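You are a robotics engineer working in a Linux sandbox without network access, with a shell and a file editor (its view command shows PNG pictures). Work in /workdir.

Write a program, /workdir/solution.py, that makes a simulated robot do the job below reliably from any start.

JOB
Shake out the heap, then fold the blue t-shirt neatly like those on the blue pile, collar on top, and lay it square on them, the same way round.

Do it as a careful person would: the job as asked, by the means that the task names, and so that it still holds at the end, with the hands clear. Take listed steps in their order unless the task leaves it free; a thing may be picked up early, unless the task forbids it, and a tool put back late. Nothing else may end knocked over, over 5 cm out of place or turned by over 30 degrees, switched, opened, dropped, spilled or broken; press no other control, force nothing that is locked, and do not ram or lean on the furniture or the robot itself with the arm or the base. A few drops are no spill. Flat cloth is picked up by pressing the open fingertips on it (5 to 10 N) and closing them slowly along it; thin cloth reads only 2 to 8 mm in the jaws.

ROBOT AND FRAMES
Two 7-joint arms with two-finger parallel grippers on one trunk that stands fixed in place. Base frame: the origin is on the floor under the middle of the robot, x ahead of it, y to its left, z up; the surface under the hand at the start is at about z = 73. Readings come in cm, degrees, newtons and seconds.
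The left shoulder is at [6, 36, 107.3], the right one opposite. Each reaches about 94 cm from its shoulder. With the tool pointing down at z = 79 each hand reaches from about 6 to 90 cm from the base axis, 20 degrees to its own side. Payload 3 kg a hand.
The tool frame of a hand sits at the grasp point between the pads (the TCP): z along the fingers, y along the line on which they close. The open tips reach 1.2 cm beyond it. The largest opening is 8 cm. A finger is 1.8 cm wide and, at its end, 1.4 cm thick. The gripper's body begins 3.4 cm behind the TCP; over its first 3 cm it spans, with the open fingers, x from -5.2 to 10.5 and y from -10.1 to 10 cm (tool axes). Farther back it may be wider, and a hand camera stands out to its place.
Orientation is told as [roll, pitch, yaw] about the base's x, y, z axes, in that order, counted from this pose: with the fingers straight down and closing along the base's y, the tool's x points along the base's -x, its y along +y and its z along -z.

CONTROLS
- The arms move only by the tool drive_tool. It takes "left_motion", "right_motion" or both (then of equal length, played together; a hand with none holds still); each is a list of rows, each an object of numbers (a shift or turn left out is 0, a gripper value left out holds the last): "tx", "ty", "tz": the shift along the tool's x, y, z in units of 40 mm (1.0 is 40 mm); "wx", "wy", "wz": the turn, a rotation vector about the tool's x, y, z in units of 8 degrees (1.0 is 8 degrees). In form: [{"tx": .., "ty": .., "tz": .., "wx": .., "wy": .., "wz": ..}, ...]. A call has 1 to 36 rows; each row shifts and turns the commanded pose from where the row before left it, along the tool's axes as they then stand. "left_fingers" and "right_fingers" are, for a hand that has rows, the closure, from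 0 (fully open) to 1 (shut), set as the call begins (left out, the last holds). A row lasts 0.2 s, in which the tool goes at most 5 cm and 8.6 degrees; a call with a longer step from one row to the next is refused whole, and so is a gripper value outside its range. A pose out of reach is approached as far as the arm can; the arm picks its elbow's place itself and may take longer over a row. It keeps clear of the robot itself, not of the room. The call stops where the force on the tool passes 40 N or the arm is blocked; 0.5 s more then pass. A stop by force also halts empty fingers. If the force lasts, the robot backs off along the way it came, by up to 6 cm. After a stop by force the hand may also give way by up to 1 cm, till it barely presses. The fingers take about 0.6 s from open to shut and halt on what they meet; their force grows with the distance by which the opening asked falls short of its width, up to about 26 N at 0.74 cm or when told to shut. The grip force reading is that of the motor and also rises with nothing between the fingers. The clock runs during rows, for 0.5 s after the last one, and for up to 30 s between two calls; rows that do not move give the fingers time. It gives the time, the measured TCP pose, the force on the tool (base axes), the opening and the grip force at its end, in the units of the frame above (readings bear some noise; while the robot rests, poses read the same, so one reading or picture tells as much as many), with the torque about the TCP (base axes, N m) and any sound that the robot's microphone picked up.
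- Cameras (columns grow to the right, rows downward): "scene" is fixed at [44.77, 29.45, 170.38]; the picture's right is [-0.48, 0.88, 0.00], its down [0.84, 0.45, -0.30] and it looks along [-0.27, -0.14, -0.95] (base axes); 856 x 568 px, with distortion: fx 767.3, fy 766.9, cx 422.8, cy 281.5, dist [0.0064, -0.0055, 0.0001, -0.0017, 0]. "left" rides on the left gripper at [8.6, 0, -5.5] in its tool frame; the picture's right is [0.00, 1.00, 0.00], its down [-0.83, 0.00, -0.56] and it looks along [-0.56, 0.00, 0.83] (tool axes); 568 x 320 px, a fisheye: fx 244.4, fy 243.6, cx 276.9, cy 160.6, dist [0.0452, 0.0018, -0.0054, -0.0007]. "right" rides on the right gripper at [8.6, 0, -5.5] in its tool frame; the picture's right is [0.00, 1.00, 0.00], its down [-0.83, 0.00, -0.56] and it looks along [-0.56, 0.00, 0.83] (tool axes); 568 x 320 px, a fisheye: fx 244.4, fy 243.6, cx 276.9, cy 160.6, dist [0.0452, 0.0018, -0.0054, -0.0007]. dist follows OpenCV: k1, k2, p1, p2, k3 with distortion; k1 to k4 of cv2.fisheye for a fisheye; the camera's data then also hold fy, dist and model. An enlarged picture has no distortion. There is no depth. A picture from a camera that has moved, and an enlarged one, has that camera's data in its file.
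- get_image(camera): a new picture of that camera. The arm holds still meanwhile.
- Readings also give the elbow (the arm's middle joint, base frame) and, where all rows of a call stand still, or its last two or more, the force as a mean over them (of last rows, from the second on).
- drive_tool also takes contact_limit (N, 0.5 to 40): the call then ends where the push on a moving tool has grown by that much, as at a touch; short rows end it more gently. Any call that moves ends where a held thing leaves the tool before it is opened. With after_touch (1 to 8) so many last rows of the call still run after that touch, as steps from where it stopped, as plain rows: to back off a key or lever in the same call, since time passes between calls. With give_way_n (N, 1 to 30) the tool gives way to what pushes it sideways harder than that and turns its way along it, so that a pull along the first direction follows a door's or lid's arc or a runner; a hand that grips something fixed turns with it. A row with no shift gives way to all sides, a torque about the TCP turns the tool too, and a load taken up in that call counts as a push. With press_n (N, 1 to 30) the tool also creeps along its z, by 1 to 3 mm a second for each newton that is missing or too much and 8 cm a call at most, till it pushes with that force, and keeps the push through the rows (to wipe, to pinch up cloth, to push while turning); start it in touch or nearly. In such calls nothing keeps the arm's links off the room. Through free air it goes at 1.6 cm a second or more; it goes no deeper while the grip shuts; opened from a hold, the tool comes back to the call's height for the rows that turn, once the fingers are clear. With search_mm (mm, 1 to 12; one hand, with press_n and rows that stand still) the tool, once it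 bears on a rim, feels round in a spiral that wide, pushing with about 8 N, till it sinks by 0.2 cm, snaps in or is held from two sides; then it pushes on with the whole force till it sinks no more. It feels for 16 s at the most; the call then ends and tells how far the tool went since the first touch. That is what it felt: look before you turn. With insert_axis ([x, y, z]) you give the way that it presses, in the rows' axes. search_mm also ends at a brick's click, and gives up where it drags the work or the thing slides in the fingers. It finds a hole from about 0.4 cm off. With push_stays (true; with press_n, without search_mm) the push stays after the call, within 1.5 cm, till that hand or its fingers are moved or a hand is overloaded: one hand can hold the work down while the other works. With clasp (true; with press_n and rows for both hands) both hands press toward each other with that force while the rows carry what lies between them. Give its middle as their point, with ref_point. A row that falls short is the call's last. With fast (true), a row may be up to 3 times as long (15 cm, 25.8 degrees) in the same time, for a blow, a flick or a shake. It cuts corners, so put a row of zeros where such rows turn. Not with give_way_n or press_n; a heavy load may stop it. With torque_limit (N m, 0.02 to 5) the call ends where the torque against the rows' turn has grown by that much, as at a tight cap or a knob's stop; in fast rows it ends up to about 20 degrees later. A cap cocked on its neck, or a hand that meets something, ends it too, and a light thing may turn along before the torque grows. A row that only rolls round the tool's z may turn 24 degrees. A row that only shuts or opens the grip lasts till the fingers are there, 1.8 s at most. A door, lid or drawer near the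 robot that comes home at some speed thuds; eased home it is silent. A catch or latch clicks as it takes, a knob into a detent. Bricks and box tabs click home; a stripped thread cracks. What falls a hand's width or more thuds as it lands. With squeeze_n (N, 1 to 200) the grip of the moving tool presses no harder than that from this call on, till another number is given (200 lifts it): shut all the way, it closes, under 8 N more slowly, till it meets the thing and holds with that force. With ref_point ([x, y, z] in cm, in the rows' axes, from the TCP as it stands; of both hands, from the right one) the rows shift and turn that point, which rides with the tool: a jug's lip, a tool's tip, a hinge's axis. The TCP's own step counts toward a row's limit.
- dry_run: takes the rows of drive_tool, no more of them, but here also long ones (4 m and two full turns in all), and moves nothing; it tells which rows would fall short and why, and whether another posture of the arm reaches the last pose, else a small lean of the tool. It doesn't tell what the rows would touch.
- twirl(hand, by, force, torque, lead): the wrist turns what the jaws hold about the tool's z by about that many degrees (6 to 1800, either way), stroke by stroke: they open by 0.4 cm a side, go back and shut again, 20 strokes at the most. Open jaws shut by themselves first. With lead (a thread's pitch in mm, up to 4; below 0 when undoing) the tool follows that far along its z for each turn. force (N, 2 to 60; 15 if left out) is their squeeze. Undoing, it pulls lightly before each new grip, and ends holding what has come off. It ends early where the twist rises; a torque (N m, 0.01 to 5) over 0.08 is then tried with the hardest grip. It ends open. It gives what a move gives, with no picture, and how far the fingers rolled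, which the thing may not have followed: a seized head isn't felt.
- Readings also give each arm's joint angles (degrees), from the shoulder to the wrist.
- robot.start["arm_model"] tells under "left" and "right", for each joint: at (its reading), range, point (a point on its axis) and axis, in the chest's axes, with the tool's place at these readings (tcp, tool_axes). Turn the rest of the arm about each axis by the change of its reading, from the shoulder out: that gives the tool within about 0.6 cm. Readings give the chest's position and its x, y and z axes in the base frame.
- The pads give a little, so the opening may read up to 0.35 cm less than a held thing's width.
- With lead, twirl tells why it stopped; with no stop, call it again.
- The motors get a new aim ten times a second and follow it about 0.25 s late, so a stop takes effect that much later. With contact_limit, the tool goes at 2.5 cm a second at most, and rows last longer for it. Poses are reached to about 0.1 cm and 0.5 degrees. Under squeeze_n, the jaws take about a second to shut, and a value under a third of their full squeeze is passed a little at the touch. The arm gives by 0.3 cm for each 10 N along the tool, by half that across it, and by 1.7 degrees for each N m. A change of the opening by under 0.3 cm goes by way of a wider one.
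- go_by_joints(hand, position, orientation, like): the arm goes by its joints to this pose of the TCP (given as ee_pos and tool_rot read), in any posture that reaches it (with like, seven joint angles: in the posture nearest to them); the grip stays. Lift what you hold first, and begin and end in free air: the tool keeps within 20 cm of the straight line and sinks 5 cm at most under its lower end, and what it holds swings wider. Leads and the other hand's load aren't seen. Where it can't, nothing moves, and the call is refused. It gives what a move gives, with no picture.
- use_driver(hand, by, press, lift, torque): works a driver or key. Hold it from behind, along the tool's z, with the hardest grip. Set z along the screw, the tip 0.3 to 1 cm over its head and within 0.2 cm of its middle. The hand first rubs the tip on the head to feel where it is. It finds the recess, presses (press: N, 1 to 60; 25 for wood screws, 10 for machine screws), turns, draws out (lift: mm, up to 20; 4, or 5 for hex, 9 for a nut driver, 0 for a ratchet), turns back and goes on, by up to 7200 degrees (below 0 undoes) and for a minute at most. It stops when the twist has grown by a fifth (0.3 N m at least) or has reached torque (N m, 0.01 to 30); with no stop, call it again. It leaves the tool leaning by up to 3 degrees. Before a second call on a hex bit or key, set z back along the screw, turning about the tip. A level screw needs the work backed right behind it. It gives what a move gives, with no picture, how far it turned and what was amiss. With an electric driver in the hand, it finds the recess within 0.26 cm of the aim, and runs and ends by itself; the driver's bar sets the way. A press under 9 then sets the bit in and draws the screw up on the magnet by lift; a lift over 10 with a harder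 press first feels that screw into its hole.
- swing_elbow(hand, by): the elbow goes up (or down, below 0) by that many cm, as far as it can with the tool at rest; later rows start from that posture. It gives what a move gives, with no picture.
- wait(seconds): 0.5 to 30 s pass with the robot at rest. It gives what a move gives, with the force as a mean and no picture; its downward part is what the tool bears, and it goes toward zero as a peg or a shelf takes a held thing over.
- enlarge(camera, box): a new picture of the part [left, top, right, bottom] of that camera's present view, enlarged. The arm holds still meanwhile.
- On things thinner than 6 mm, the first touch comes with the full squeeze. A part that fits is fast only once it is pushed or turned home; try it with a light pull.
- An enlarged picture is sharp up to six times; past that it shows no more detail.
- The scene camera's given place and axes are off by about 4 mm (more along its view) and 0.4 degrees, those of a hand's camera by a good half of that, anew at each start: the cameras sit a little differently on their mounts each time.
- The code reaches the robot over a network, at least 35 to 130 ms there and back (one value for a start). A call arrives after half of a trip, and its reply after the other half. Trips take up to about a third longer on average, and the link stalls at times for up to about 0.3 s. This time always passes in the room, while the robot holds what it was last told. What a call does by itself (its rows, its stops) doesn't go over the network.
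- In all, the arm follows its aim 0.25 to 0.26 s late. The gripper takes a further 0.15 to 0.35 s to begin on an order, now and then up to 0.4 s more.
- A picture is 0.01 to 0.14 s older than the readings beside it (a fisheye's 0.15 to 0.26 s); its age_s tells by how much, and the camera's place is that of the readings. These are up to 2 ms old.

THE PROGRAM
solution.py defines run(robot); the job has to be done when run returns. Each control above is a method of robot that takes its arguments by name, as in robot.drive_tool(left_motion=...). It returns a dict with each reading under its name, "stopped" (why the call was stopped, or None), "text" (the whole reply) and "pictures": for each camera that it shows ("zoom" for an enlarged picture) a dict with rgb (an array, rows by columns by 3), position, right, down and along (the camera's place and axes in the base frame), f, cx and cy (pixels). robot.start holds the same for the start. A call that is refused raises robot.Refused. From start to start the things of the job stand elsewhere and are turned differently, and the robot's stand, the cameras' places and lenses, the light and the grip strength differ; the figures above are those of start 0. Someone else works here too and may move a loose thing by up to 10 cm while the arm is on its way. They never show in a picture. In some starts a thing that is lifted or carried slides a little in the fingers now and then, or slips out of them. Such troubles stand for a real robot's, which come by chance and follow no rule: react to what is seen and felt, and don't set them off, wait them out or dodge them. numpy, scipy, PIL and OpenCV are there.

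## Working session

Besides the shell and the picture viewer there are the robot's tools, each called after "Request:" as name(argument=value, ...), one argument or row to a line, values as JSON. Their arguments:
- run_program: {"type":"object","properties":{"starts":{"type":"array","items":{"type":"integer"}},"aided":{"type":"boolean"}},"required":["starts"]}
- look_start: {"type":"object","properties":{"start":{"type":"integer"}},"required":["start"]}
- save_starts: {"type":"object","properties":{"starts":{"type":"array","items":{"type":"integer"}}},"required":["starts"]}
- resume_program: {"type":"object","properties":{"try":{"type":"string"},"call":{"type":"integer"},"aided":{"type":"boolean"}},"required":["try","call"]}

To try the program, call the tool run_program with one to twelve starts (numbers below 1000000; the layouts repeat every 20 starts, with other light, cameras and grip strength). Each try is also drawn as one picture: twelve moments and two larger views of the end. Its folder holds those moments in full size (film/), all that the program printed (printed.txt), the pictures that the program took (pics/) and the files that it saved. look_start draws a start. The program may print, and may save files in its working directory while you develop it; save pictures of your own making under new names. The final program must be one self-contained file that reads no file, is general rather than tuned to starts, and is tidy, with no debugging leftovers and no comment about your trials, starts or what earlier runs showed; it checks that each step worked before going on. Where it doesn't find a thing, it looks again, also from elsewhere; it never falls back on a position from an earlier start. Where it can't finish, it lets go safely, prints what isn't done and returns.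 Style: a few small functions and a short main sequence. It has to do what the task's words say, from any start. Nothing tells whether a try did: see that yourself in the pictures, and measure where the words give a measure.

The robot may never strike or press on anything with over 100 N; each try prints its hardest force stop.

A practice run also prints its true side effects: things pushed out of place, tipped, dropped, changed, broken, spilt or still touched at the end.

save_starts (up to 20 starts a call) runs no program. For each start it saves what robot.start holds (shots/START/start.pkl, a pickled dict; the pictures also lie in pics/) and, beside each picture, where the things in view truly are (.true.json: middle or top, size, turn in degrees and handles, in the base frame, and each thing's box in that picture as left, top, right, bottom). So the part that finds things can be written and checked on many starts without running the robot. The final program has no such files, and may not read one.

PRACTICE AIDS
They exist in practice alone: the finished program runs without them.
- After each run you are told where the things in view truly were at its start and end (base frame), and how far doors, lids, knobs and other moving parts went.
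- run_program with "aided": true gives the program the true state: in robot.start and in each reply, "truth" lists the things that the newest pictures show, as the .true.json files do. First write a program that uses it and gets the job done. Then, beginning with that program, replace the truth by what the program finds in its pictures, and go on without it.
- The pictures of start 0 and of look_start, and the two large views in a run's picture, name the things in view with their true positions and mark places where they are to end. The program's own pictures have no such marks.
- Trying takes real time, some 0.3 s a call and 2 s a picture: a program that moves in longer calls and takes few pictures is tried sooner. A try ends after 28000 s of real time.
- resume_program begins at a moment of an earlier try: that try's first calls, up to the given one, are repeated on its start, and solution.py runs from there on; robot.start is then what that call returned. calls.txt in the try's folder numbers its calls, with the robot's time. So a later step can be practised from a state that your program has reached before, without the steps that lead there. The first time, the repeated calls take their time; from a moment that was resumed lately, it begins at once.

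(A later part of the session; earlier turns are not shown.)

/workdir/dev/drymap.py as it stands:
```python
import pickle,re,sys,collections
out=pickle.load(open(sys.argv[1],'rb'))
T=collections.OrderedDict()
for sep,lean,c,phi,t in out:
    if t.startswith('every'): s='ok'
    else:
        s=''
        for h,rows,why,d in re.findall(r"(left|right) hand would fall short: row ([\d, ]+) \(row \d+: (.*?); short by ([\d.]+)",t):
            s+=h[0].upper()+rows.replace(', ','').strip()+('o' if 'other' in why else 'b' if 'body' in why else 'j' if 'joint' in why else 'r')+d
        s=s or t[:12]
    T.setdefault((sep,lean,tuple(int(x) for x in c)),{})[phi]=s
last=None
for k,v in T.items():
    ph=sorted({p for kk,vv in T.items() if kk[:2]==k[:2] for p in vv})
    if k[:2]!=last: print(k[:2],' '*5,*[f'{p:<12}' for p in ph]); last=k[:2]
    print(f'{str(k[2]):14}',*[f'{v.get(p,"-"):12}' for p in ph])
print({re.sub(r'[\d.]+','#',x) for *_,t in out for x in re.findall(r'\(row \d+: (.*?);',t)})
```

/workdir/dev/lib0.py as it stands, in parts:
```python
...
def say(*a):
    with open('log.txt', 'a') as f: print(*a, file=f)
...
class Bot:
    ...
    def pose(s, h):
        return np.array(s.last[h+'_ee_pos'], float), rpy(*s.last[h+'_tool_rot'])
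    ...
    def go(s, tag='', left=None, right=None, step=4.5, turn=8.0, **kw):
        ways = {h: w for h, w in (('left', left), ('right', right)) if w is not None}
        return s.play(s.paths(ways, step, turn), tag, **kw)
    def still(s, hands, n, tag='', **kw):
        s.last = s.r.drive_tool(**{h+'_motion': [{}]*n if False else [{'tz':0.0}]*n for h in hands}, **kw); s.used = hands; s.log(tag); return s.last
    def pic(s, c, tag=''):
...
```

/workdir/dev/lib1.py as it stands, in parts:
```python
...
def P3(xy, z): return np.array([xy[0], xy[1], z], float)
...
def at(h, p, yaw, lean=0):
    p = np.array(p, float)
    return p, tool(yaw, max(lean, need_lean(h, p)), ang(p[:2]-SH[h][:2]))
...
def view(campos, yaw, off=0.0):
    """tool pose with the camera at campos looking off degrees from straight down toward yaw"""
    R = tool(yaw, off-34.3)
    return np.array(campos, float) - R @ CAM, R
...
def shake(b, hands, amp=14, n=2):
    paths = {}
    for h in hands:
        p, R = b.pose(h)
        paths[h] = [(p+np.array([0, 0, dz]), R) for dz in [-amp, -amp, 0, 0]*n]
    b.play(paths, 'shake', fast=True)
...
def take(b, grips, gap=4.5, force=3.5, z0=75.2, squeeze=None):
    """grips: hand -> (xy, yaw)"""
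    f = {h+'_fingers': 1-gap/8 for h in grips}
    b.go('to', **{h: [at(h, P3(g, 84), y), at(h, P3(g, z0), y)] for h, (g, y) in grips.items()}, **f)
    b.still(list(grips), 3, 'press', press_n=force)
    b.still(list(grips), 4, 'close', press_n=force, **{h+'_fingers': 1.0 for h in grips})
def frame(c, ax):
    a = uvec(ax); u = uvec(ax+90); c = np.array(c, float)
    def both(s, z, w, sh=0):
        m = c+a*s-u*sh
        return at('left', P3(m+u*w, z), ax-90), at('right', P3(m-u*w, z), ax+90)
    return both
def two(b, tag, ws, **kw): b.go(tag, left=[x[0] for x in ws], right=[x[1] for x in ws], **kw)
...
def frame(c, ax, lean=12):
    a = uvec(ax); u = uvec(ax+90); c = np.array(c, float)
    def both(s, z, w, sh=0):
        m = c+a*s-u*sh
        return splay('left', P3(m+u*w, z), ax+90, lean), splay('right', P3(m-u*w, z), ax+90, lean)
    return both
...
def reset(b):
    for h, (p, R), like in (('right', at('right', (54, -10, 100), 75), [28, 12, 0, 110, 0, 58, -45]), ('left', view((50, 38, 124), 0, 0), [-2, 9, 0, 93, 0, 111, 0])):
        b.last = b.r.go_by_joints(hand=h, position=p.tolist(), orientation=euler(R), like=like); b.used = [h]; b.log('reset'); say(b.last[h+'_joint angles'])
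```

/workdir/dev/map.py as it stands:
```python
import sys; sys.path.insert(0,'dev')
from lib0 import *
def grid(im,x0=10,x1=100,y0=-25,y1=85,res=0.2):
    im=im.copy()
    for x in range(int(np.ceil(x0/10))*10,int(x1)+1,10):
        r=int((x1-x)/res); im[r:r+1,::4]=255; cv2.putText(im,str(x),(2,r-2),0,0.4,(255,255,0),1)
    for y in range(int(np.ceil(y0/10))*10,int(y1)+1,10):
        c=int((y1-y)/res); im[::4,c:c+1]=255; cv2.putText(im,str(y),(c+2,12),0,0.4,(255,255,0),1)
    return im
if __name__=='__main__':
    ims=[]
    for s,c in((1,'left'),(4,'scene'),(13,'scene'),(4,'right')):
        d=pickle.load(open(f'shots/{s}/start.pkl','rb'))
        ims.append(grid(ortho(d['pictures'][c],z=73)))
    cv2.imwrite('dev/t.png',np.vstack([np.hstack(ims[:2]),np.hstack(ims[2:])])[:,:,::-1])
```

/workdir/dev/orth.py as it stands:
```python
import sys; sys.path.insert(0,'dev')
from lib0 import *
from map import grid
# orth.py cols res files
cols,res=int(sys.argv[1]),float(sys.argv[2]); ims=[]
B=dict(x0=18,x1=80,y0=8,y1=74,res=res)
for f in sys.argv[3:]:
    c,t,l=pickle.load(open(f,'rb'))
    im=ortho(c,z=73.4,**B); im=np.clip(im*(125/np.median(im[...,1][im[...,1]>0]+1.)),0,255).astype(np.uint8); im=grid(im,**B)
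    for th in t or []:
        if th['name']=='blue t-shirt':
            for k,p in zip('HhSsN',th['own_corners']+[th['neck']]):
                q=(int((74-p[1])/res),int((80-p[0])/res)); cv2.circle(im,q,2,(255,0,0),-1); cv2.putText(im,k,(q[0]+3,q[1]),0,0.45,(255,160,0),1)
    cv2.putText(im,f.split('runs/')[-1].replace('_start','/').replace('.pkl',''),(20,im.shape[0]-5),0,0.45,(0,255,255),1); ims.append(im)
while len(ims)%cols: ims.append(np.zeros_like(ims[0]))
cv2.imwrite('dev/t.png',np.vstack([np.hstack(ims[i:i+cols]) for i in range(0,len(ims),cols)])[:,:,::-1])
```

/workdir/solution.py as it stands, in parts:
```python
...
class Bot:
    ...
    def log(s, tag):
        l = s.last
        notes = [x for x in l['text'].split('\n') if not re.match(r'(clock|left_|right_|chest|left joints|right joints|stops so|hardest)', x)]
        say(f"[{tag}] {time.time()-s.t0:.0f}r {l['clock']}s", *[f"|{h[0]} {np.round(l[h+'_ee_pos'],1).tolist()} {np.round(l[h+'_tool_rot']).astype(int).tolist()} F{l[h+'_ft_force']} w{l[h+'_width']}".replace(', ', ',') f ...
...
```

Request:
run_program(
  starts=[0],
  aided=true,
)

```text
start 0: the program ran to its end; ended at 19 s after 252 calls; force stops 0; side effects: none; picture: runs/018_start0/film.png
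truly, at the start (base frame, cm): blue t-shirt middle [35.0, 26.0, 76.5], its own corners (two of the hem, then the upper outer ends) [[34.3, 21.8, 73.1], [32.3, 26.9, 73.2], [34.3, 37.0, 73.2], [40.7, 22.2, 73.1]], the middle of its top edge [34.8, 28.0, 79.5], 18% lying open; folded blue t-shirt middle [45.0, -0.4, 76.1], turned -70.0 degrees; folded blue t-shirt middle [45.8, 0.6, 74.0], turned -73.0 degrees; brass hasp pin middle [48.1, 67.0, 73.9], turned -90.0 degrees; cedar flag case middle [46.0, 81.8, 75.5], turned -90.0 degrees; blue star banner middle [82.9, 24.8, 75.1], its own corners [[81.7, 33.5, 73.1], [74.0, 24.7, 73.9], [91.1, 19.5, 73.1], [81.6, 32.8, 74.2]], 25% lying open
truly, at the end (base frame, cm): blue t-shirt middle [35.0, 26.0, 76.5], its own corners (two of the hem, then the upper outer ends) [[34.3, 21.8, 73.1], [32.3, 26.9, 73.2], [34.3, 37.0, 73.2], [40.7, 22.2, 73.1]], the middle of its top edge [34.8, 28.0, 79.5], 18% lying open; folded blue t-shirt middle [45.0, -0.4, 76.1], turned -70.0 degrees; folded blue t-shirt middle [45.8, 0.6, 74.0], turned -73.0 degrees; brass hasp pin middle [48.1, 67.0, 73.9], turned -90.0 degrees; cedar flag case middle [46.0, 81.8, 75.5], turned -90.0 degrees; red-striped flag middle [83.4, 48.3, 74.9], its own corners [[84.3, 60.1, 73.1], [76.6, 50.4, 73.1], [89.0, 34.4, 73.1], [90.2, 55.8, 74.3]], 24% lying open
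250 149.04698395729065
```

```bash
cd /workdir; python dev/drymap.py runs/018_start0/dry.pkl
```

```text
(15, 0)       -20          -10          0            10           20           35          
(44, 20)       L12o7.3R2o5.0 L2o4.9R2o5.0 L2o4.8R2o4.9 L2o2.6R2o2.5 L2o1.4R2o1.3 ok          
(44, 25)       L1o6.2R1o6.6 L2o6.1R2o6.2 L2o5.0R2o4.9 ok           L2o2.5R2o2.6 ok          
(49, 21)       ok           L2o6.1R2o6.2 L2o5.0R2o4.9 ok           L2o2.2R2o2.6 ok          
(54, 20)       L1o8.1R1o5.2 L2o6.1R12o1.6 L2o5.0R2o4.9 ok           L2o2.6R2o2.5 ok          
(44, 33)       L1o4.7R1o9.6 ok           L2o6.2R12o0.7 L23o3.3R23o2.4 L2o2.6R2o2.5 L2o1.4R2o1.3
(44, 38)       L1o3.8R123o13.3 L1o2.4R123o7.6 L2o6.1R1o4.6 L23o3.6R23o2.4 L23o4.5R2o2.6 L2o2.5R2o2.6
(38, 42)       R123o15.3    R123o10.3    L1o0.9R123o9.6 L2o1.3R23o6.2 L23o3.6R23o2.4 L2o5.2R2o4.8
(15, 10)       -20          -10          0            10           20           35          
(44, 20)       ok           ok           ok           ok           ok           ok          
(44, 25)       ok           ok           ok           ok           ok           ok          
(49, 21)       ok           ok           ok           ok           ok           ok          
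(54, 20)       ok           ok           ok           ok           ok           ok          
(44, 33)       ok           ok           ok           ok           ok           ok          
(44, 38)       R123r2.2     R3r3.4       ok           ok           ok           ok          
(38, 42)       L2o2.6R123r5.8 L2o6.1R123o4.5 L3o3.5R123o2.4 R1o1.2       ok           ok          
(15, 18)       -20          -10          0            10           20           35          
(44, 20)       ok           ok           ok           ok           ok           ok          
(44, 25)       ok           ok           ok           ok           ok           ok          
(49, 21)       ok           ok           ok           ok           ok           ok          
(54, 20)       ok           ok           ok           ok           ok           ok          
(44, 33)       ok           ok           ok           ok           ok           ok          
(44, 38)       R123r2.3     R3r2.3       ok           ok           ok           ok          
(38, 42)       L1o0.9R123o7.0 L2o6.1R123o6.7 L2o1.3R123o4.9 R1o1.2       ok           ok          
(17, 10)       -20          -10          0            10           20           35          
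(44, 20)       ok           ok           ok           ok           ok           ok          
(44, 25)       ok           ok           ok           ok           ok           ok          
(49, 21)       ok           ok           ok           ok           ok           ok          
(54, 20)       ok           ok           ok           ok           ok           ok          
(44, 33)       ok           ok           ok           ok           ok           ok          
(44, 38)       R123r2.4     R3r3.4       ok           ok           ok           ok          
(38, 42)       L2o2.6R123o7.1 L2o1.4R123o5.7 L2o2.5R123o3.7 R1o1.2       ok           ok          
('left near', 0)       25           27           29           31           33           35          
(36, 0)        L123j7.3     L123j5.2     L123j3.0     L12j0.6      ok           ok          
(42, 0)        L123j5.6     L123j3.7     L123j2.0     ok           ok           ok          
(48, 0)        L123j3.2     L123j1.8     ok           ok           ok           ok          
(54, 0)        L3o4.8       ok           ok           ok           ok           ok          
(60, 0)        ok           ok           ok           ok           ok           ok          
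('right near', 0)       24           26           28           30           32          
(20, 0)        ok           ok           ok           ok           ok          
(25, 0)        ok           ok           ok           ok           ok          
(30, 0)        R23b1.1      ok           ok           ok           ok          
(35, 0)        R23b2.9      R3b3.8       ok           ok           ok          
(40, 0)        L2o6.1R12o1.2 ok           ok           ok           R3r1.9      
('right far', 0)       78           79           80           81           82           83           84           85           86          
(0, 0)         ok           ok           ok           R23r4.7      R123r1.4     R123r2.7     R123r3.8     R123r5.0     R123r6.1    
(10, 0)        ok           ok           ok           ok           ok           ok           R23r2.4      R123r1.0     R123r2.4    
(20, 0)        ok           ok           ok           ok           ok           ok           ok           ok           R3r2.5      
{'joint # at its end (# is at the shoulder)', "the arm would meet the robot's body", 'the arm is stretched', 'the arm would meet the other arm', 'joint #, # at its end (# is at the shoulder)'}
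```

```bash
cd /workdir; tail -3 runs/005_start12/calls.txt; cat > dev/e13.py <<'E'
def run(robot):
    b = Bot(robot); reset(b)
    pr, pl = np.array([30.8, 20.6]), np.array([53.2, 31.6])
    take(b, {'right': (pr, 24), 'left': (pl, -90)}, 4.0)
    L = 30.0
    c = np.array([30.2, 39.7]); F = frame(c, 8, 0)
    m = (pr+pl)/2; F0 = frame(m, -64, 0)
    b.go('lift', left=[at('left', P3(pl+[0, 6], 92), -110), F(28, 121, 13)[0]], right=[at('right', P3(pr+[0, 6], 92), 40), F(28, 121, 13)[1]])
    two(b, 'stretch', [F(28, 121, 18)], step=1, contact_limit=2.5)
    w = np.linalg.norm(b.pose('left')[0]-b.pose('right')[0])/2-0.4; say('w', w)
    two(b, 'ease', [F(28, 121, w)])
    shake(b, ['left', 'right'], 8, 1)
    b.pic('left', 'two')
    two(b, 'lay', [F(44, 117, w, 3), F(44, 113, w, 3), F(36, 108, w, 3), F(5, 80, w), F(0, 75.0, w)], step=3.5)
    b.still(['left', 'right'], 1, 'open', left_fingers=0.5, right_fingers=0.5)
    two(b, 'up', [F(0, 86, w)])
    b.go('view', left=[view((50, 38, 124), 0, 0)], right=[at('right', (54, -10, 100), 75)], left_fingers=0.0)
    b.r.wait(seconds=0.5); b.pic('left', 'flat')
    r = robot.enlarge(camera='left', box=[130, 10, 430, 310]); pickle.dump((r['pictures']['zoom'], r.get('truth'), None), open('zoom.pkl', 'wb'))
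E
cat dev/lib0.py dev/lib1.py dev/e13.py > solution.py
```

```text
29 66.1 s drive_tool
30 66.2 s get_image
31 66.3 s get_image
```

Request:
resume_program(
  try="005_start12",
  call=31,
  aided=true,
)

```text
start 12: the program ran to its end; ended at 100 s after 17 calls; force stops 0; side effects: none; picture: runs/019_start12/film.png
truly, at the start (base frame, cm): blue t-shirt middle [35.4, 28.7, 76.3], its own corners (two of the hem, then the upper outer ends) [[27.4, 27.8, 73.1], [34.5, 28.9, 73.1], [40.2, 18.8, 73.1], [29.8, 35.9, 73.1]], the middle of its top edge [43.9, 26.3, 73.5], 19% lying open; folded blue t-shirt middle [50.6, 1.2, 76.1], turned -88.0 degrees; folded blue t-shirt middle [51.6, 1.7, 74.0], turned -90.0 degrees; brass hasp pin middle [48.1, 67.0, 73.9], turned -90.0 degrees; blue star banner middle [82.9, 24.8, 75.1], its own corners [[81.7, 33.5, 73.1], [74.0, 24.7, 73.9], [91.1, 19.5, 73.1], [81.6, 32.8, 74.2]], 25% lying open
truly, at the end (base frame, cm): blue t-shirt middle [70.2, 39.9, 75.2], its own corners (two of the hem, then the upper outer ends) [[79.3, 22.0, 76.2], [80.3, 24.5, 77.1], [76.9, 50.9, 76.3], [61.7, 43.4, 73.3]], the middle of its top edge [68.4, 56.6, 73.5], 30% lying open; folded blue t-shirt middle [50.6, 1.2, 76.1], turned -88.0 degrees; folded blue t-shirt middle [51.6, 1.7, 74.0], turned -90.0 degrees
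truly, parts that move: cedar case lid turns from 0 (shut) to 100 (open) degrees: 100 at the start, 100 to 100 on the way, 100 at the end
```

```bash
cd /workdir; cut -c1-330 runs/019_start12/log.txt; rm dev/t.png; python dev/orth.py 2 0.08 runs/019_start12/p02*.pkl runs/019_start12/zoom.pkl; tail -4 runs/019_start12/calls.txt
```

```text
[reset] 4r 69.3s |r [54.0,-10.0,100.0] [0,0,75] F[0.3,-0.3,0.3] w7.98
[27.3, 4.3, 1.2, 124.2, -0.1, 51.4, -46.6]
[reset] 8r 72.5s |l [54.0,38.0,114.6] [0,34,0] F[-0.4,0.4,0.1] w7.97
[-4.2, 9.1, 2.5, 93.8, -1.4, 111.4, -1.6]
[to] 17r 76.0s |l [53.2,31.6,75.2] [0,0,-90] F[-0.4,-0.5,0.2] w3.97 |r [30.9,21.0,75.5] [0,0,24] F[0.2,-0.2,0.5] w4.0
[press] 31r 77.2s |r [30.8,21.0,75.1] [0,0,24] F[0.8,-0.3,-0.3] w4.0 |l [53.2,31.6,74.9] [0,0,-90] F[0.7,0.8,0.8] w3.97
[close] 71r 80.6s |r [30.9,21.0,74.7] [0,0,24] F[-1.5,-0.5,3.7] w0.52 |l [53.2,31.6,74.7] [0,0,-90] F[-1.1,1.1,4.1] w0.39
[lift] 131r 84.2s |l [56.2,56.4,121.0] [0,0,-82] F[0.6,-1.9,-0.1] w0.38 |r [59.6,30.5,121.0] [-34,-27,106] F[-0.9,1.2,0.3] w0.51
[stretch] 151r 85.5s |l [56.1,57.1,120.9] [0,0,-82] F[-0.5,-3.9,0.0] w0.38 |r [59.5,29.9,120.7] [-32,-26,106] F[-1.4,3.6,0.1] w0.51 stopped in row 2 (left hand): the force on the tool changed by as much as was asked; the commanded pose now lies on the row's line, as far along as the tool got
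w 13.290776091953298
[ease] 160r 86.3s |l [56.1,56.9,121.0] [0,0,-82] F[0.5,-1.9,0.4] w0.38 |r [60.0,30.5,121.1] [-33,-27,106] F[0.1,2.7,-1.0] w0.51
[shake] 180r 87.7s |l [56.1,56.9,121.2] [0,0,-82] F[1.0,-2.8,0.3] w0.38 |r [60.2,30.2,121.3] [-33,-27,106] F[-0.4,2.7,1.6] w0.51
   truth 1 left [[62.1, 24.8, 97.0], [61.5, 29.9, 119.0], [58.3, 55.8, 118.4], [52.5, 47.6, 80.2]] [56.1, 64.1, 99.2] 0.14
[lay] 224r 90.7s |l [69.1,56.3,117.6] [0,0,-82] F[0.0,-2.3,-0.3] w0.38 |r [69.5,29.8,118.5] [-45,-29,110] F[-0.3,2.1,0.8] w0.5 right hand out of reach, approached as far as the arm can: row 4 (row 4: the arm is stretched; short by 3.3 cm and 3.0 degrees)
[open] 252r 91.9s |l [69.2,56.4,117.6] [0,0,-82] F[0.2,0.7,-0.1] w4.01 |r [69.6,29.8,118.5] [-45,-29,110] F[0.8,-1.0,-0.6] w3.96
[up] 270r 95.5s |l [28.4,52.8,86.0] [0,0,-82] F[-0.6,0.9,-0.4] w4.01 |r [31.8,26.6,85.9] [0,0,98] F[0.4,0.7,-0.5] w3.96
[view] 275r 99.1s |l [53.9,37.7,114.6] [0,34,0] F[0.0,-0.2,-0.6] w8.0 |r [54.2,-9.9,100.1] [0,0,75] F[0.2,-0.1,-0.7] w3.96
   truth 2 left [[79.3, 22.0, 76.2], [80.3, 24.5, 77.1], [76.9, 50.9, 76.3], [61.7, 43.4, 73.3]] [68.4, 56.6, 73.5] 0.3
45 99.1 s drive_tool
46 100.2 s wait
47 100.3 s get_image
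48 100.3 s enlarge
```

View /workdir/dev/t.png

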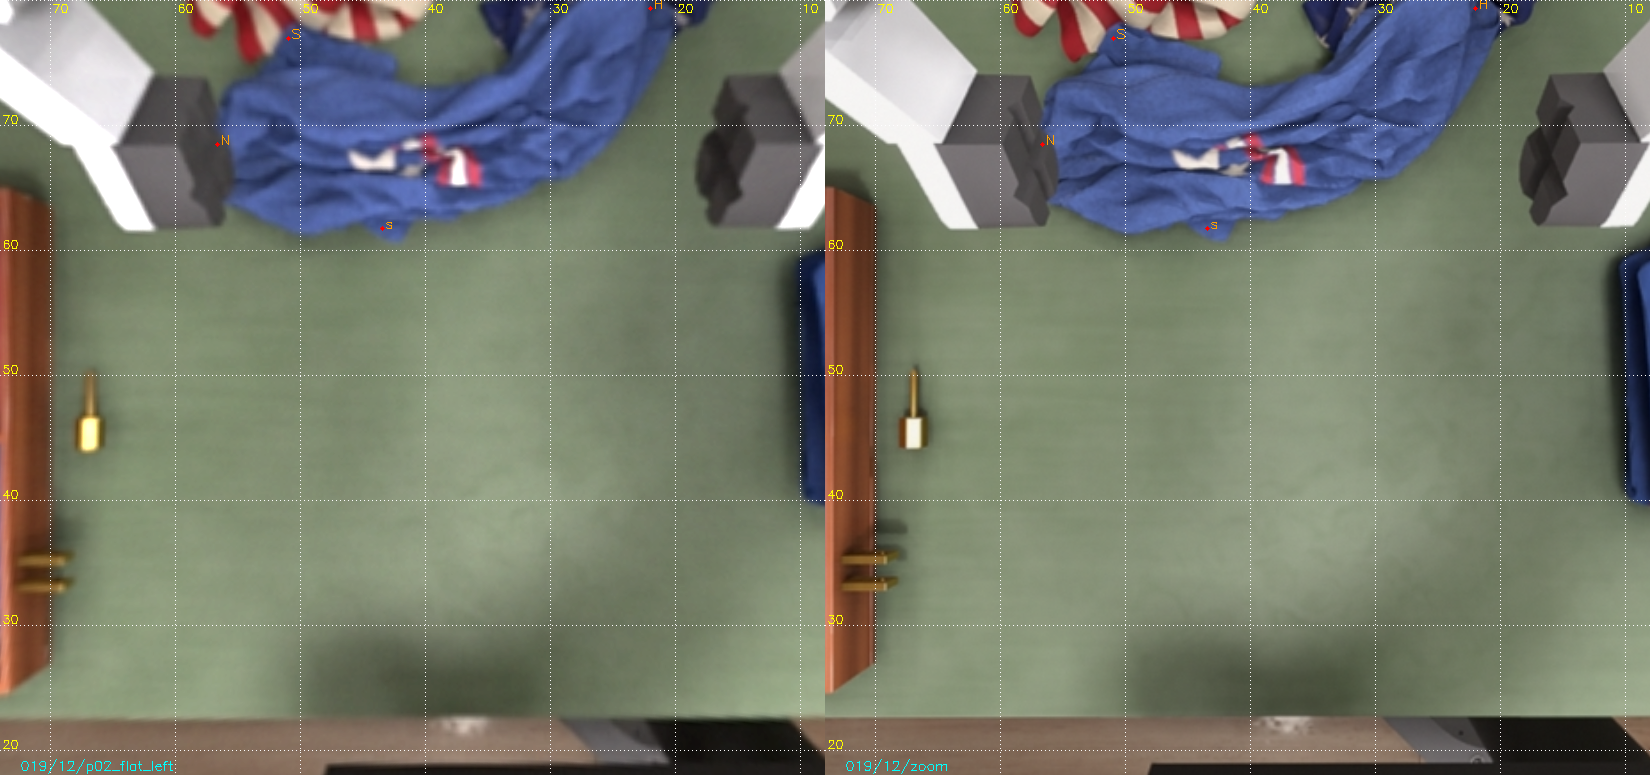

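```bash
cd /workdir; cat > dev/m0.py <<'E'
import cv2
import numpy as np
from scipy.optimize import brentq
from scipy.spatial.transform import Rotation

HANDS = ("left", "right")
SHOULDER = {"left": np.array([6.0, 36.0, 107.3]), "right": np.array([6.0, -36.0, 107.3])}
TABLE = 73.0
TOOL_DOWN = np.diag([-1.0, 1.0, -1.0])


class Setback(Exception):
    """A step did not work; the shirt is put down and looked at again."""


# ---------------------------------------------------------------- geometry

def heading(degrees):
    return np.array([np.cos(np.radians(degrees)), np.sin(np.radians(degrees))])


def bearing(vector):
    return float(np.degrees(np.arctan2(vector[1], vector[0])))


def wrap(angle, middle=0.0, period=360.0):
    return (angle - middle + period / 2) % period - period / 2 + middle


def length(vector):
    return np.linalg.norm(vector, axis=-1)


def rotation(roll, pitch, yaw):
    return Rotation.from_euler("xyz", [roll, pitch, yaw], degrees=True).as_matrix() @ TOOL_DOWN


def spot(xy, z, yaw, pitch=0.0, roll=0.0):
    """A waypoint of one hand."""
    return np.array([xy[0], xy[1], z, roll, pitch, yaw], float)


def pair(middle, z, line, span, splay=0.0, tip=0.0):
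    """Waypoints of both hands; line is the bearing from the right hand to the left one.

    splay leans the wrists apart, tip points the fingers to the left of the line."""
    half = heading(line) * span / 2
    return {"left": spot(middle + half, z, line - 180, -splay, -tip),
            "right": spot(middle - half, z, line, -splay, tip)}


def tool_pose(hand, point):
    """Position and axes at a waypoint, leaned outward as far as the arm's length demands."""
    position, axes = point[:3], rotation(*point[3:])
    out = heading(bearing(position - SHOULDER[hand]))

    def leaned(degrees):
        return Rotation.from_rotvec(np.radians(degrees) * np.array([out[1], -out[0], 0])).as_matrix() @ axes

    def excess(degrees):
        fingers = leaned(degrees)[:, 2]
        arm = position - 20.7 * fingers - SHOULDER[hand]
        along = arm @ fingers
        return np.hypot(along, length(arm - along * fingers) - 8.8) - 70.6

    if excess(0) <= 0:
        return position, axes
    return position, leaned(brentq(excess, 0, 60) if excess(60) < 0 else 60)


# ---------------------------------------------------------------- arms

class Arms:
    """Moves the hands through waypoints and keeps the latest readings."""

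    def __init__(self, robot):
        self.robot = robot
        self.state = robot.start
        self.at = {h: np.r_[self.state[h + "_ee_pos"], self.state[h + "_tool_rot"]] for h in HANDS}
        self.aim = {h: self.measured(h) for h in HANDS}

    def measured(self, hand):
        return np.array(self.state[hand + "_ee_pos"]), rotation(*self.state[hand + "_tool_rot"])

    def width(self, hand):
        return self.state[hand + "_width"]

    def rows(self, hand, poses):
        rows, (position, axes) = [], self.aim[hand]
        for target, turned in poses:
            shift = axes.T @ (target - position) / 4
            turn = Rotation.from_matrix(axes.T @ turned).as_rotvec(degrees=True) / 8
            rows.append(dict(zip(("tx", "ty", "tz", "wx", "wy", "wz"), map(float, np.r_[shift, turn]))))
            position, axes = target, turned
        return rows

    def legs(self, way, step, turn):
        """Cuts a way (a list of {hand: waypoint}) into poses a row apart."""
        here = dict(self.at)
        hands = [h for h in HANDS if any(h in point for point in way)]
        poses = {h: [self.aim[h]] for h in hands}
        for point in way:
            goal = {**here, **point}
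            for count in range(1, 200):
                trial = {h: [tool_pose(h, here[h] + (goal[h] - here[h]) * k / count) for k in range(1, count + 1)]
                         for h in hands}
                if all(length(b[0] - a[0]) <= step and np.trace(a[1].T @ b[1]) >= 1 + 2 * np.cos(np.radians(turn))
                       for h in hands for a, b in zip(poses[h][-1:] + trial[h], trial[h])):
                    break
            for h in hands:
                poses[h] += trial[h]
            here = goal
        return {h: poses[h][1:] for h in hands}, here

    def can(self, *way):
        poses, _ = self.legs(way, 16, 50)
        reply = self.robot.dry_run(**{h + "_motion": self.rows(h, poses[h]) for h in poses})
        return "fall short" not in reply["text"]

    def drive(self, poses, gap=None, **options):
        """Plays rows; tells whether they ran to their end."""
        if gap is not None:
            options.update({h + "_fingers": 1 - gap / 8 for h in poses})
        self.state = self.robot.drive_tool(**{h + "_motion": self.rows(h, poses[h]) for h in poses}, **options)
        whole = not self.state["stopped"] and "out of reach" not in self.state["text"]
        for h in poses:
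            self.aim[h] = poses[h][-1] if whole and "press_n" not in options else self.measured(h)
            self.at[h] = np.r_[self.aim[h][0], self.at[h][3:]]
        return whole

    def move(self, *way, step=4.8, **options):
        poses, end = self.legs(way, step, 8.4)
        for first in range(0, len(next(iter(poses.values()))), 36):
            if not self.drive({h: poses[h][first:first + 36] for h in poses}, **options):
                for h in poses:
                    roll, pitch, yaw = self.state[h + "_tool_rot"]
                    self.at[h][3:] = roll, pitch, wrap(yaw, (self.at[h][5] + end[h][5]) / 2)
                return False
        self.at = end
        return True

    def go(self, *way, **options):
        if not self.move(*way, **options):
            raise Setback("a move was cut short")

    def stay(self, hands, rows=1, **options):
        return self.drive({h: [self.aim[h]] * rows for h in hands}, **options)

    def raised(self, hands, by, shift=(0, 0)):
        return {h: self.at[h] + np.r_[shift, by, 0, 0, 0] for h in hands}
E
cat > dev/dbg.py <<'E'


# ---- development hooks
import time, pickle, re, sys
def say(*a):
    with open('log.txt', 'a') as f: print(*a, file=f)
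class Spy:
    def __init__(s, r): s.r = r; s.start = r.start; s.Refused = r.Refused; s.t0 = time.time(); s.n = 0; s.k = 0; s.last = r.start; s.tag = ''
    def __getattr__(s, name):
        def call(**kw):
            f = sys._getframe(1); names = []
            while f and len(names) < 9:
                if f.f_code.co_name not in ('drive', 'move', 'go', 'stay', '<genexpr>', 'call', 'run', '<module>', '<lambda>', 'job') and f.f_code.co_filename == sys._getframe(0).f_code.co_filename: names.append(f.f_code.co_name)
                f = f.f_back
            who = '<'.join(names[:2]); s.k += 1
            try: l = getattr(s.r, name)(**kw)
            except s.Refused as e:
                say(f'#{s.k} [{who}] REFUSED {name} {e}'); raise
            if name == 'dry_run':
                if 'every row' not in l['text']: say(f'#{s.k} [{who}] dry', l['text'][:200])
            elif name in ('get_image', 'enlarge'):
                s.n += 1; c = kw['camera']
                pickle.dump((l['pictures']['zoom' if name == 'enlarge' else c], l.get('truth'), {k: v for k, v in s.last.items() if k != 'pictures'}), open(f'p{s.n:02d}_{c}.pkl', 'wb'))
                t = [t for t in l.get('truth') or [] if t['name'] == 'blue t-shirt']
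                say(f'#{s.k} [{who}] PIC {s.n}', *([t[0]['own_corners'], t[0]['neck'], t[0]['lies_open'], t[0]['top_z']] if t else []))
            else:
                s.last = l
                hs = [h for h in HANDS if h+'_motion' in kw or kw.get('hand') == h]
                notes = [x[:230] for x in l['text'].split('\n') if not re.match(r'(clock|left_|right_|chest|left joints|right joints|stops so|hardest)', x)]
                if name != 'wait' or notes: say(f"#{s.k} [{who}] {time.time()-s.t0:.0f}r {l['clock']}s", *[f"|{h[0]} {np.round(l[h+'_ee_pos'],1).tolist()} {np.round(l[h+'_tool_rot']).astype(int).tolist()} F{l[h+'_ft_force']} w{l[h+'_width']}".replace(', ', ',') for h in hs], *notes)
            return l
        return call
E
cat > dev/e14.py <<'E'


def project(cam, points):
    x, y, z = (np.asarray(points - cam["position"]) @ np.array([cam["right"], cam["down"], cam["along"]]).T).T
    r = np.hypot(x, y) + 1e-9; t = np.arctan2(r, z); k = cam['dist']
    s = t * (1 + k[0]*t**2 + k[1]*t**4 + k[2]*t**6 + k[3]*t**8) / r
    return np.stack([cam['f']*x*s + cam['cx'], cam['fy']*y*s + cam['cy']], -1)
GRID = np.stack(np.meshgrid(np.arange(18, 80, .2), np.arange(-22, 74, .2), indexing='ij'), -1)
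def silhouette(cam, z, near):
    P = np.concatenate([GRID, np.full(GRID.shape[:2]+(1,), z)], -1)
    uv = project(cam, P.reshape(-1, 3)).reshape(GRID.shape).astype(np.float32)
    f = np.log(cv2.GaussianBlur(cv2.remap(cam['rgb'], uv[..., 0], uv[..., 1], cv2.INTER_LINEAR), (0, 0), 0.7).astype(np.float32)+6)
    m = (f[..., 2]-f[..., 1] > 0.17) & (f[..., 2]-f[..., 0] > 0.3) | (f[..., 0]-f[..., 1] > 0.6) & (f[..., 2] > f[..., 1]-0.05)
    m &= (GRID[..., 1] > 14) & (GRID[..., 1] < 69) & (GRID[..., 0] < 73.4)
    m = cv2.morphologyEx(cv2.morphologyEx(m.astype(np.uint8), cv2.MORPH_CLOSE, np.ones((5, 5))), cv2.MORPH_OPEN, np.ones((3, 3)))
    n, lab, st, _ = cv2.connectedComponentsWithStats(m)
    return GRID[lab == 1+np.argmax(st[1:, 4])]
LOOK = {'left': spot((53.4, 38), 124.5, 0, 24.3), 'right': spot((54, -10), 100, 75)}
def look(A):
    A.go(LOOK, gap=8); A.robot.wait(seconds=0.5)
    r = A.robot.get_image(camera='left')
    t = [t for t in r['truth'] if t['name'] == 'blue t-shirt'][0]
    p = max([t for t in r['truth'] if t['name'].startswith('folded')], key=lambda t: t['centre'][2])
    return r['pictures']['left'], np.array(t['own_corners']+[t['neck']])[:, :2], t['lies_open'], p
def pinch(A, pts, gap, z0=74.8):
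    up = {h: p+[0, 0, 9, 0, 0, 0] for h, p in pts.items()}
    A.go(up, {h: np.r_[p[:2], z0, p[3:]] for h, p in pts.items()}, gap=gap)
    A.stay(list(pts), 3, press_n=3.5)
    A.stay(list(pts), 3, press_n=3.5, gap=0)
    return min(A.width(h) for h in pts) > 0.1
def side(A, sgn, gap, inside, tip):
    cam, (H, h, S, s, N), op, _ = look(A)
    a = np.array(A.axis); u = np.array([a[1], -a[0]])*sgn
    if sgn > 0:
        M = (H+h)/2; A.axis = a = (N-M)/length(N-M); u = np.array([a[1], -a[0]])*sgn; A.O = N
    else:
        M = N-a*41
    pts = silhouette(cam, 73.4, None); U, V = (pts-M) @ u, (pts-M) @ a
    v0 = np.percentile(V, 0.3)
    vs = (v0+2.0, 28.5); edge = [U[abs(V-v) < 0.6].max() for v in vs]; say('edges', edge, v0, M, a)
    line = bearing(a); u0 = [e-inside+gap/2 for e in edge]
    def at(us, z, t=0): return {'right': spot(M+a*vs[0]+u*us[0], z, line, 0, -t*sgn), 'left': spot(M+a*vs[1]+u*us[1], z, line-180, 0, t*sgn)}
    if not pinch(A, at(u0, 75), gap): raise SystemExit
    land = [gap/2-0.2+2*9.4-0.8-(x-gap/2) for x in u0]; u0, land = np.array(u0), np.array(land); say(u0, land)
    way = []
    for t in np.linspace(0, np.pi, 7)[1:]:
        w = at(u0+(land-u0)*(1-np.cos(t))/2, 74.5+0.7*t/np.pi, tip*t/np.pi)
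        w['right'][2] += 3*np.sin(t); w['left'][2] += 8.5*np.sin(t); way.append(w)
    A.go(*way, step=3)
    A.stay(HANDS, 1, gap=2.0)
    A.go(at(land-3.5, 75.2, tip), at(land-4, 85, 0), step=2.5)
def job(A):
    for h, like in (('right', [28, 4, 0, 124, 0, 51, -46]), ('left', [-2, 0, 0, 93, 0, 111, 0])):
        w = LOOK[h]; A.state = A.robot.go_by_joints(hand=h, position=list(w[:3]), orientation=list(w[3:]), like=like); A.at[h] = w.copy(); A.aim[h] = tool_pose(h, w)
    pr, pl = np.array([30.8, 20.6]), np.array([53.2, 31.6])
    if not pinch(A, {'right': spot(pr, 75, 24), 'left': spot(pl, 75, -90)}, 4.0): return
    c = np.array([30.3, 37.6]); line = 95; d = heading(line-90); far = np.array([70.5, 33.])
    A.go({'left': spot(pl+[0, 6], 92, -110), 'right': spot(pr+[0, 6], 92, 40)}, pair(np.array([58., 35]), 120, line, 26))
    sp = 26.0
    A.go(pair(far, 118, line, sp), pair(far+[1, 0], 112.5, line, sp), pair(far-[7, -1], 108, line, sp), pair(c+5*d, 80, line, sp), pair(c, 74.9, line, sp), step=3.8)
    A.stay(HANDS, 1, gap=3.5)
    A.go(A.raised(HANDS, 0, -2*d), A.raised(HANDS, 10, -1*d), step=3)
    A.axis = heading(83)
    cam, (H, h, S, s, N), op, _ = look(A)
    r = A.robot.enlarge(camera='left', box=[150, 0, 410, 260])
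    if op < 0.85: return
    side(A, 1, 3.2, 2.6, 25)
    side(A, -1, 4.5, 3.5, 0)
    cam, (H, h, S, s, N), op, _ = look(A)
    pts = silhouette(cam, 73.6, None); (cx, cy), (w, l), t = cv2.minAreaRect(pts.astype(np.float32))
    ax = wrap(t, 90, 90); a = heading(ax); u = heading(ax-90); V, U = pts @ a, pts @ u; say('strip', cx, cy, w, l, ax)
    v0 = np.percentile(V, 0.5); sel = abs(V-v0-2) < 1; lo, hi = U[sel].min(), U[sel].max(); say('hem', lo, hi)
    m = a*(v0+1.3)+u*(lo+hi)/2; line = ax-90; sp = hi-lo-3.2
    if not pinch(A, pair(m, 75, line, sp, 10), 4.0, 75.1): return
    way = [pair(m+a*1, 80, line, sp, 10), pair(m-a*11.5, 87, line, sp, 10)]
    way += [pair(m-a*(1+15.7*np.cos(t)), 75.8+13*np.sin(t), line, sp, 10) for t in np.radians([75, 105, 135, 160, 180])]
    A.go(*way, step=3.5)
    A.stay(HANDS, 1, gap=2.0)
    A.go(A.raised(HANDS, 0, 3*a), A.raised(HANDS, 10, 1*a), step=2.5)
    cam, (H, h, S, s, N), op, p = look(A)
    pts = silhouette(cam, 74.2, None); (cx, cy), (w, l), t = cv2.minAreaRect(pts.astype(np.float32))
    ax = wrap(t, 90, 90); a = heading(ax); u = heading(ax-90); V, U = pts @ a, pts @ u; say('packet', cx, cy, w, l, ax)
    v0 = np.percentile(V, 0.5); sel = abs(V-v0-2.5) < 1; lo, hi = U[sel].min(), U[sel].max()
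    m = a*(v0+1.5)+u*(lo+hi)/2; line = ax-90; sp = hi-lo-4.5
    if not pinch(A, pair(m, 75, line, sp, 10), 5.0, 75.8): return
    c = np.array(p['centre'][:2]); d = heading(p['yaw']+90); l2 = p['yaw']+180
    A.go(pair(m+a*2, 84, line, sp, 10), pair(m+a*8, 94, line, sp, 10), pair(m+a*8, 101, line, sp, 10), pair(c+d*16, 101, l2, sp, 10), step=4)
    A.robot.get_image(camera='left')
    A.go(pair(c+d*16, 96, l2, sp, 10), pair(c+d*8, 92, l2, sp, 10), pair(c-d*2, 85, l2, sp, 10, -15), pair(c-d*9.7, 79.2, l2, sp, 10, -30), step=3)
    A.stay(HANDS, 1, gap=2.5)
    A.go(A.raised(HANDS, 0.3, -3*d), pair(c-d*15, 90, l2, sp+2, 10), step=2.5)
    A.go({'left': spot(c+[4, 0], 104, 0, 34), 'right': spot(c+[-6, -24], 92, 75, -31)}, gap=8); A.robot.wait(seconds=0.5)
    A.robot.get_image(camera='left'); A.robot.get_image(camera='right')
def run(robot):
    job(Arms(Spy(robot)))
E
cat dev/m0.py dev/dbg.py dev/e14.py > solution.py
cat > dev/fake.py <<'E'
# a kinematic stand-in for checking code paths offline
import numpy as np, pickle, copy
from scipy.spatial.transform import Rotation as Rot
R0=np.diag([-1.,1,-1])
class Refused(Exception): pass
class Fake:
    Refused=Refused
    def __init__(s, pics, start='shots/12/start.pkl'):
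        s.start=pickle.load(open(start,'rb')); s.pics=list(pics); s.t=0
        s.p={h:np.array(s.start[h+'_ee_pos']) for h in('left','right')}; s.R={h:Rot.from_euler('xyz',s.start[h+'_tool_rot'],degrees=True).as_matrix()@R0 for h in s.p}; s.w={h:8. for h in s.p}
    def reply(s,stopped=None):
        d={k:v for k,v in s.start.items() if k!='pictures'}; d.update(text='',stopped=stopped,clock=round(s.t,1))
        for h in s.p: d[h+'_ee_pos']=s.p[h].tolist(); d[h+'_tool_rot']=Rot.from_matrix(s.R[h]@R0.T).as_euler('xyz',degrees=True).tolist(); d[h+'_width']=s.w[h]
        return d
    def drive_tool(s,**k):
        n=set(); stop=None
        for h in s.p:
            rows=k.get(h+'_motion')
            if rows is None: assert h+'_fingers' not in k; continue
            assert 1<=len(rows)<=36; n.add(len(rows)); f=3 if k.get('fast') else 1
            if k.get('contact_limit'): rows=rows[:max(1,len(rows)//2)]; stop='touch'
            for r in rows:
                t=np.array([r.get(x,0) for x in('tx','ty','tz')])*4; w=np.array([r.get(x,0) for x in('wx','wy','wz')])*8
                assert np.linalg.norm(t)<=5*f and np.linalg.norm(w)<=8.6*f,(t,w)
                s.p[h]=s.p[h]+s.R[h]@t; s.R[h]=s.R[h]@Rot.from_rotvec(w,degrees=True).as_matrix()
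                assert s.p[h][2]>74 and s.p[h][2]<142,s.p[h]
            if h+'_fingers' in k: assert 0<=k[h+'_fingers']<=1; s.w[h]=max(0.4,8*(1-k[h+'_fingers']))
        assert len(n)==1; s.t+=0.6+0.2*n.pop(); return s.reply(stop)
    def dry_run(s,**k):
        assert all(1<=len(v)<=36 for v in k.values()); return {'text':'every row is in reach'}
    def wait(s,seconds): s.t+=seconds; return s.reply()
    def go_by_joints(s,hand,position,orientation,like=None):
        s.p[hand]=np.array(position,float); s.R[hand]=Rot.from_euler('xyz',orientation,degrees=True).as_matrix()@R0; s.t+=3; return s.reply()
    def get_image(s,camera):
        c,t,_=pickle.load(open(s.pics.pop(0) if len(s.pics)>1 else s.pics[0],'rb')); d=s.reply(); d.update(pictures={camera:c,'zoom':c},truth=t); return d
    def enlarge(s,camera,box): return s.get_image(camera)
E
mkdir -p /tmp/f; cd /tmp/f; rm -f *; python - <<'E'
import sys,time; sys.path[:0]=['/workdir','/workdir/dev']
import pickle,numpy as np
from fake import Fake
import solution as S
c,t,l=pickle.load(open('/workdir/runs/007_start12/p02_flat_left.pkl','rb'))
t0=time.time()
try: S.run(Fake(['/workdir/runs/007_start12/p02_flat_left.pkl'],'/workdir/shots/12/start.pkl'))
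finally: print(open('log.txt').read()[:7000], time.time()-t0)
E
```

```text
#1 [] 0r 3s |r [54.0,-10.0,100.0] [0,0,75] F[0.1,-0.1,-0.6] w8.0 
#2 [] 0r 6s |l [53.4,38.0,124.5] [0,24,0] F[0.1,0.3,-0.3] w8.0 
#3 [pinch] 0r 9.4s |l [53.2,31.6,74.8] [0,0,-90] F[0.1,0.3,-0.3] w4.0 |r [30.8,20.6,74.8] [0,0,24] F[0.1,-0.1,-0.6] w4.0 
#4 [pinch] 0r 10.6s |l [53.2,31.6,74.8] [0,0,-90] F[0.1,0.3,-0.3] w4.0 |r [30.8,20.6,74.8] [0,0,24] F[0.1,-0.1,-0.6] w4.0 
#5 [pinch] 0r 11.8s |l [53.2,31.6,74.8] [0,0,-90] F[0.1,0.3,-0.3] w0.4 |r [30.8,20.6,74.8] [0,0,24] F[0.1,-0.1,-0.6] w0.4 
#6 [] 0r 15.4s |l [56.9,48.0,120.0] [0,0,-85] F[0.1,0.3,-0.3] w0.4 |r [59.1,22.0,120.0] [-13,-12,96] F[0.1,-0.1,-0.6] w0.4 
#7 [] 0r 20.4s |l [29.2,50.6,74.9] [0,0,-85] F[0.1,0.3,-0.3] w0.4 |r [31.4,24.6,74.9] [0,0,95] F[0.1,-0.1,-0.6] w0.4 
#8 [] 0r 21.2s |l [29.2,50.6,74.9] [0,0,-85] F[0.1,0.3,-0.3] w3.5 |r [31.4,24.6,74.9] [0,0,95] F[0.1,-0.1,-0.6] w3.5 
#9 [] 0r 22.8s |l [28.2,50.5,84.9] [0,0,-85] F[0.1,0.3,-0.3] w3.5 |r [30.4,24.6,84.9] [0,0,95] F[0.1,-0.1,-0.6] w3.5 
#10 [look] 0r 25.6s |l [53.4,38.0,124.5] [0,24,0] F[0.1,0.3,-0.3] w8.0 |r [54.0,-10.0,100.0] [0,0,75] F[0.1,-0.1,-0.6] w8.0 
#11 [look] 0r 26.1s 
#12 [look] PIC 1 [[74.1, 44.9, 73.2], [64.0, 16.7, 75.6], [36.4, 20.8, 74.0], [46.2, 53.7, 73.1]] [29.9, 43.2, 73.2] 0.9 75.9
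#13 [] PIC 2 [[74.1, 44.9, 73.2], [64.0, 16.7, 75.6], [36.4, 20.8, 74.0], [46.2, 53.7, 73.1]] [29.9, 43.2, 73.2] 0.9 75.9
#14 [look<side] 0r 26.9s |l [53.4,38.0,124.5] [0,24,0] F[0.1,0.3,-0.3] w8.0 |r [54.0,-10.0,100.0] [0,0,75] F[0.1,-0.1,-0.6] w8.0 
#15 [look<side] 0r 27.4s 
#16 [look<side] PIC 3 [[74.1, 44.9, 73.2], [64.0, 16.7, 75.6], [36.4, 20.8, 74.0], [46.2, 53.7, 73.1]] [29.9, 43.2, 73.2] 0.9 75.9
edges [np.float64(14.999949352091502), np.float64(18.50984009821244)] 0.012672035134577606 [69.05 30.8 ] [-0.9533247   0.30194703]
#17 [pinch<side] 2r 35.2s |l [52.3,41.3,117.2] [0,20,-3] F[0.1,0.3,-0.3] w3.2 |r [57.1,-0.1,97.1] [0,0,91] F[0.1,-0.1,-0.6] w3.2 
#18 [pinch<side] 2r 43.0s |l [51.1,44.5,109.8] [0,16,-6] F[0.1,0.3,-0.3] w3.2 |r [60.3,9.8,94.2] [0,0,107] F[0.1,-0.1,-0.6] w3.2 
#19 [pinch<side] 2r 50.8s |l [50.0,47.8,102.5] [0,11,-10] F[0.1,0.3,-0.3] w3.2 |r [63.4,19.7,91.3] [-2,0,122] F[0.1,-0.1,-0.6] w3.2 
#20 [pinch<side] 2r 58.6s |l [48.9,51.1,95.2] [0,7,-13] F[0.1,0.3,-0.3] w3.2 |r [66.6,29.6,88.4] [-35,1,138] F[0.1,-0.1,-0.6] w3.2 
 2.3409855365753174Traceback (most recent call last):
  File "<stdin>", line 7, in <module>
  File "/workdir/solution.py", line 277, in run
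    job(Arms(Spy(robot)))
    ~~~^^^^^^^^^^^^^^^^^^
  File "/workdir/solution.py", line 249, in job
    side(A, 1, 3.2, 2.6, 25)
    ~~~~^^^^^^^^^^^^^^^^^^^^
  File "/workdir/solution.py", line 225, in side
    if not pinch(A, at(u0, 75), gap): raise SystemExit
           ~~~~~^^^^^^^^^^^^^^^^^^^^
  File "/workdir/solution.py", line 209, in pinch
    A.go(up, {h: np.r_[p[:2], z0, p[3:]] for h, p in pts.items()}, gap=gap)
    ~~~~^^^^^^^^^^^^^^^^^^^^^^^^^^^^^^^^^^^^^^^^^^^^^^^^^^^^^^^^^^^^^^^^^^^
  File "/workdir/solution.py", line 143, in go
    if not self.move(*way, **options):
           ~~~~~~~~~^^^^^^^^^^^^^^^^^
  File "/workdir/solution.py", line 134, in move
    if not self.drive({h: poses[h][first:first + 36] for h in poses}, **options):
           ~~~~~~~~~~^^^^^^^^^^^^^^^^^^^^^^^^^^^^^^^^^^^^^^^^^^^^^^^^^^^^^^^^^^^
  File "/workdir/solution.py", line 124, in drive
    self.state = self.robot.drive_tool(**{h + "_motion": self.rows(h, poses[h]) for h in poses}, **options)
                 ~~~~~~~~~~~~~~~~~~~~~^^^^^^^^^^^^^^^^^^^^^^^^^^^^^^^^^^^^^^^^^^^^^^^^^^^^^^^^^^^^^^^^^^^^^
  File "/workdir/solution.py", line 166, in call
    try: l = getattr(s.r, name)(**kw)
             ~~~~~~~~~~~~~~~~~~^^^^^^
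  File "/workdir/dev/fake.py", line 24, in drive_tool
    assert np.linalg.norm(t)<=5*f and np.linalg.norm(w)<=8.6*f,(t,w)
           ^^^^^^^^^^^^^^^^^^^^^^^^^^^^^^^^^^^^^^^^^^^^^^^^^^^
AssertionError: (array([-0.113988  , -0.11997407,  0.24978403]), array([11.47039543,  0.60384265, -0.4067035 ]))
```

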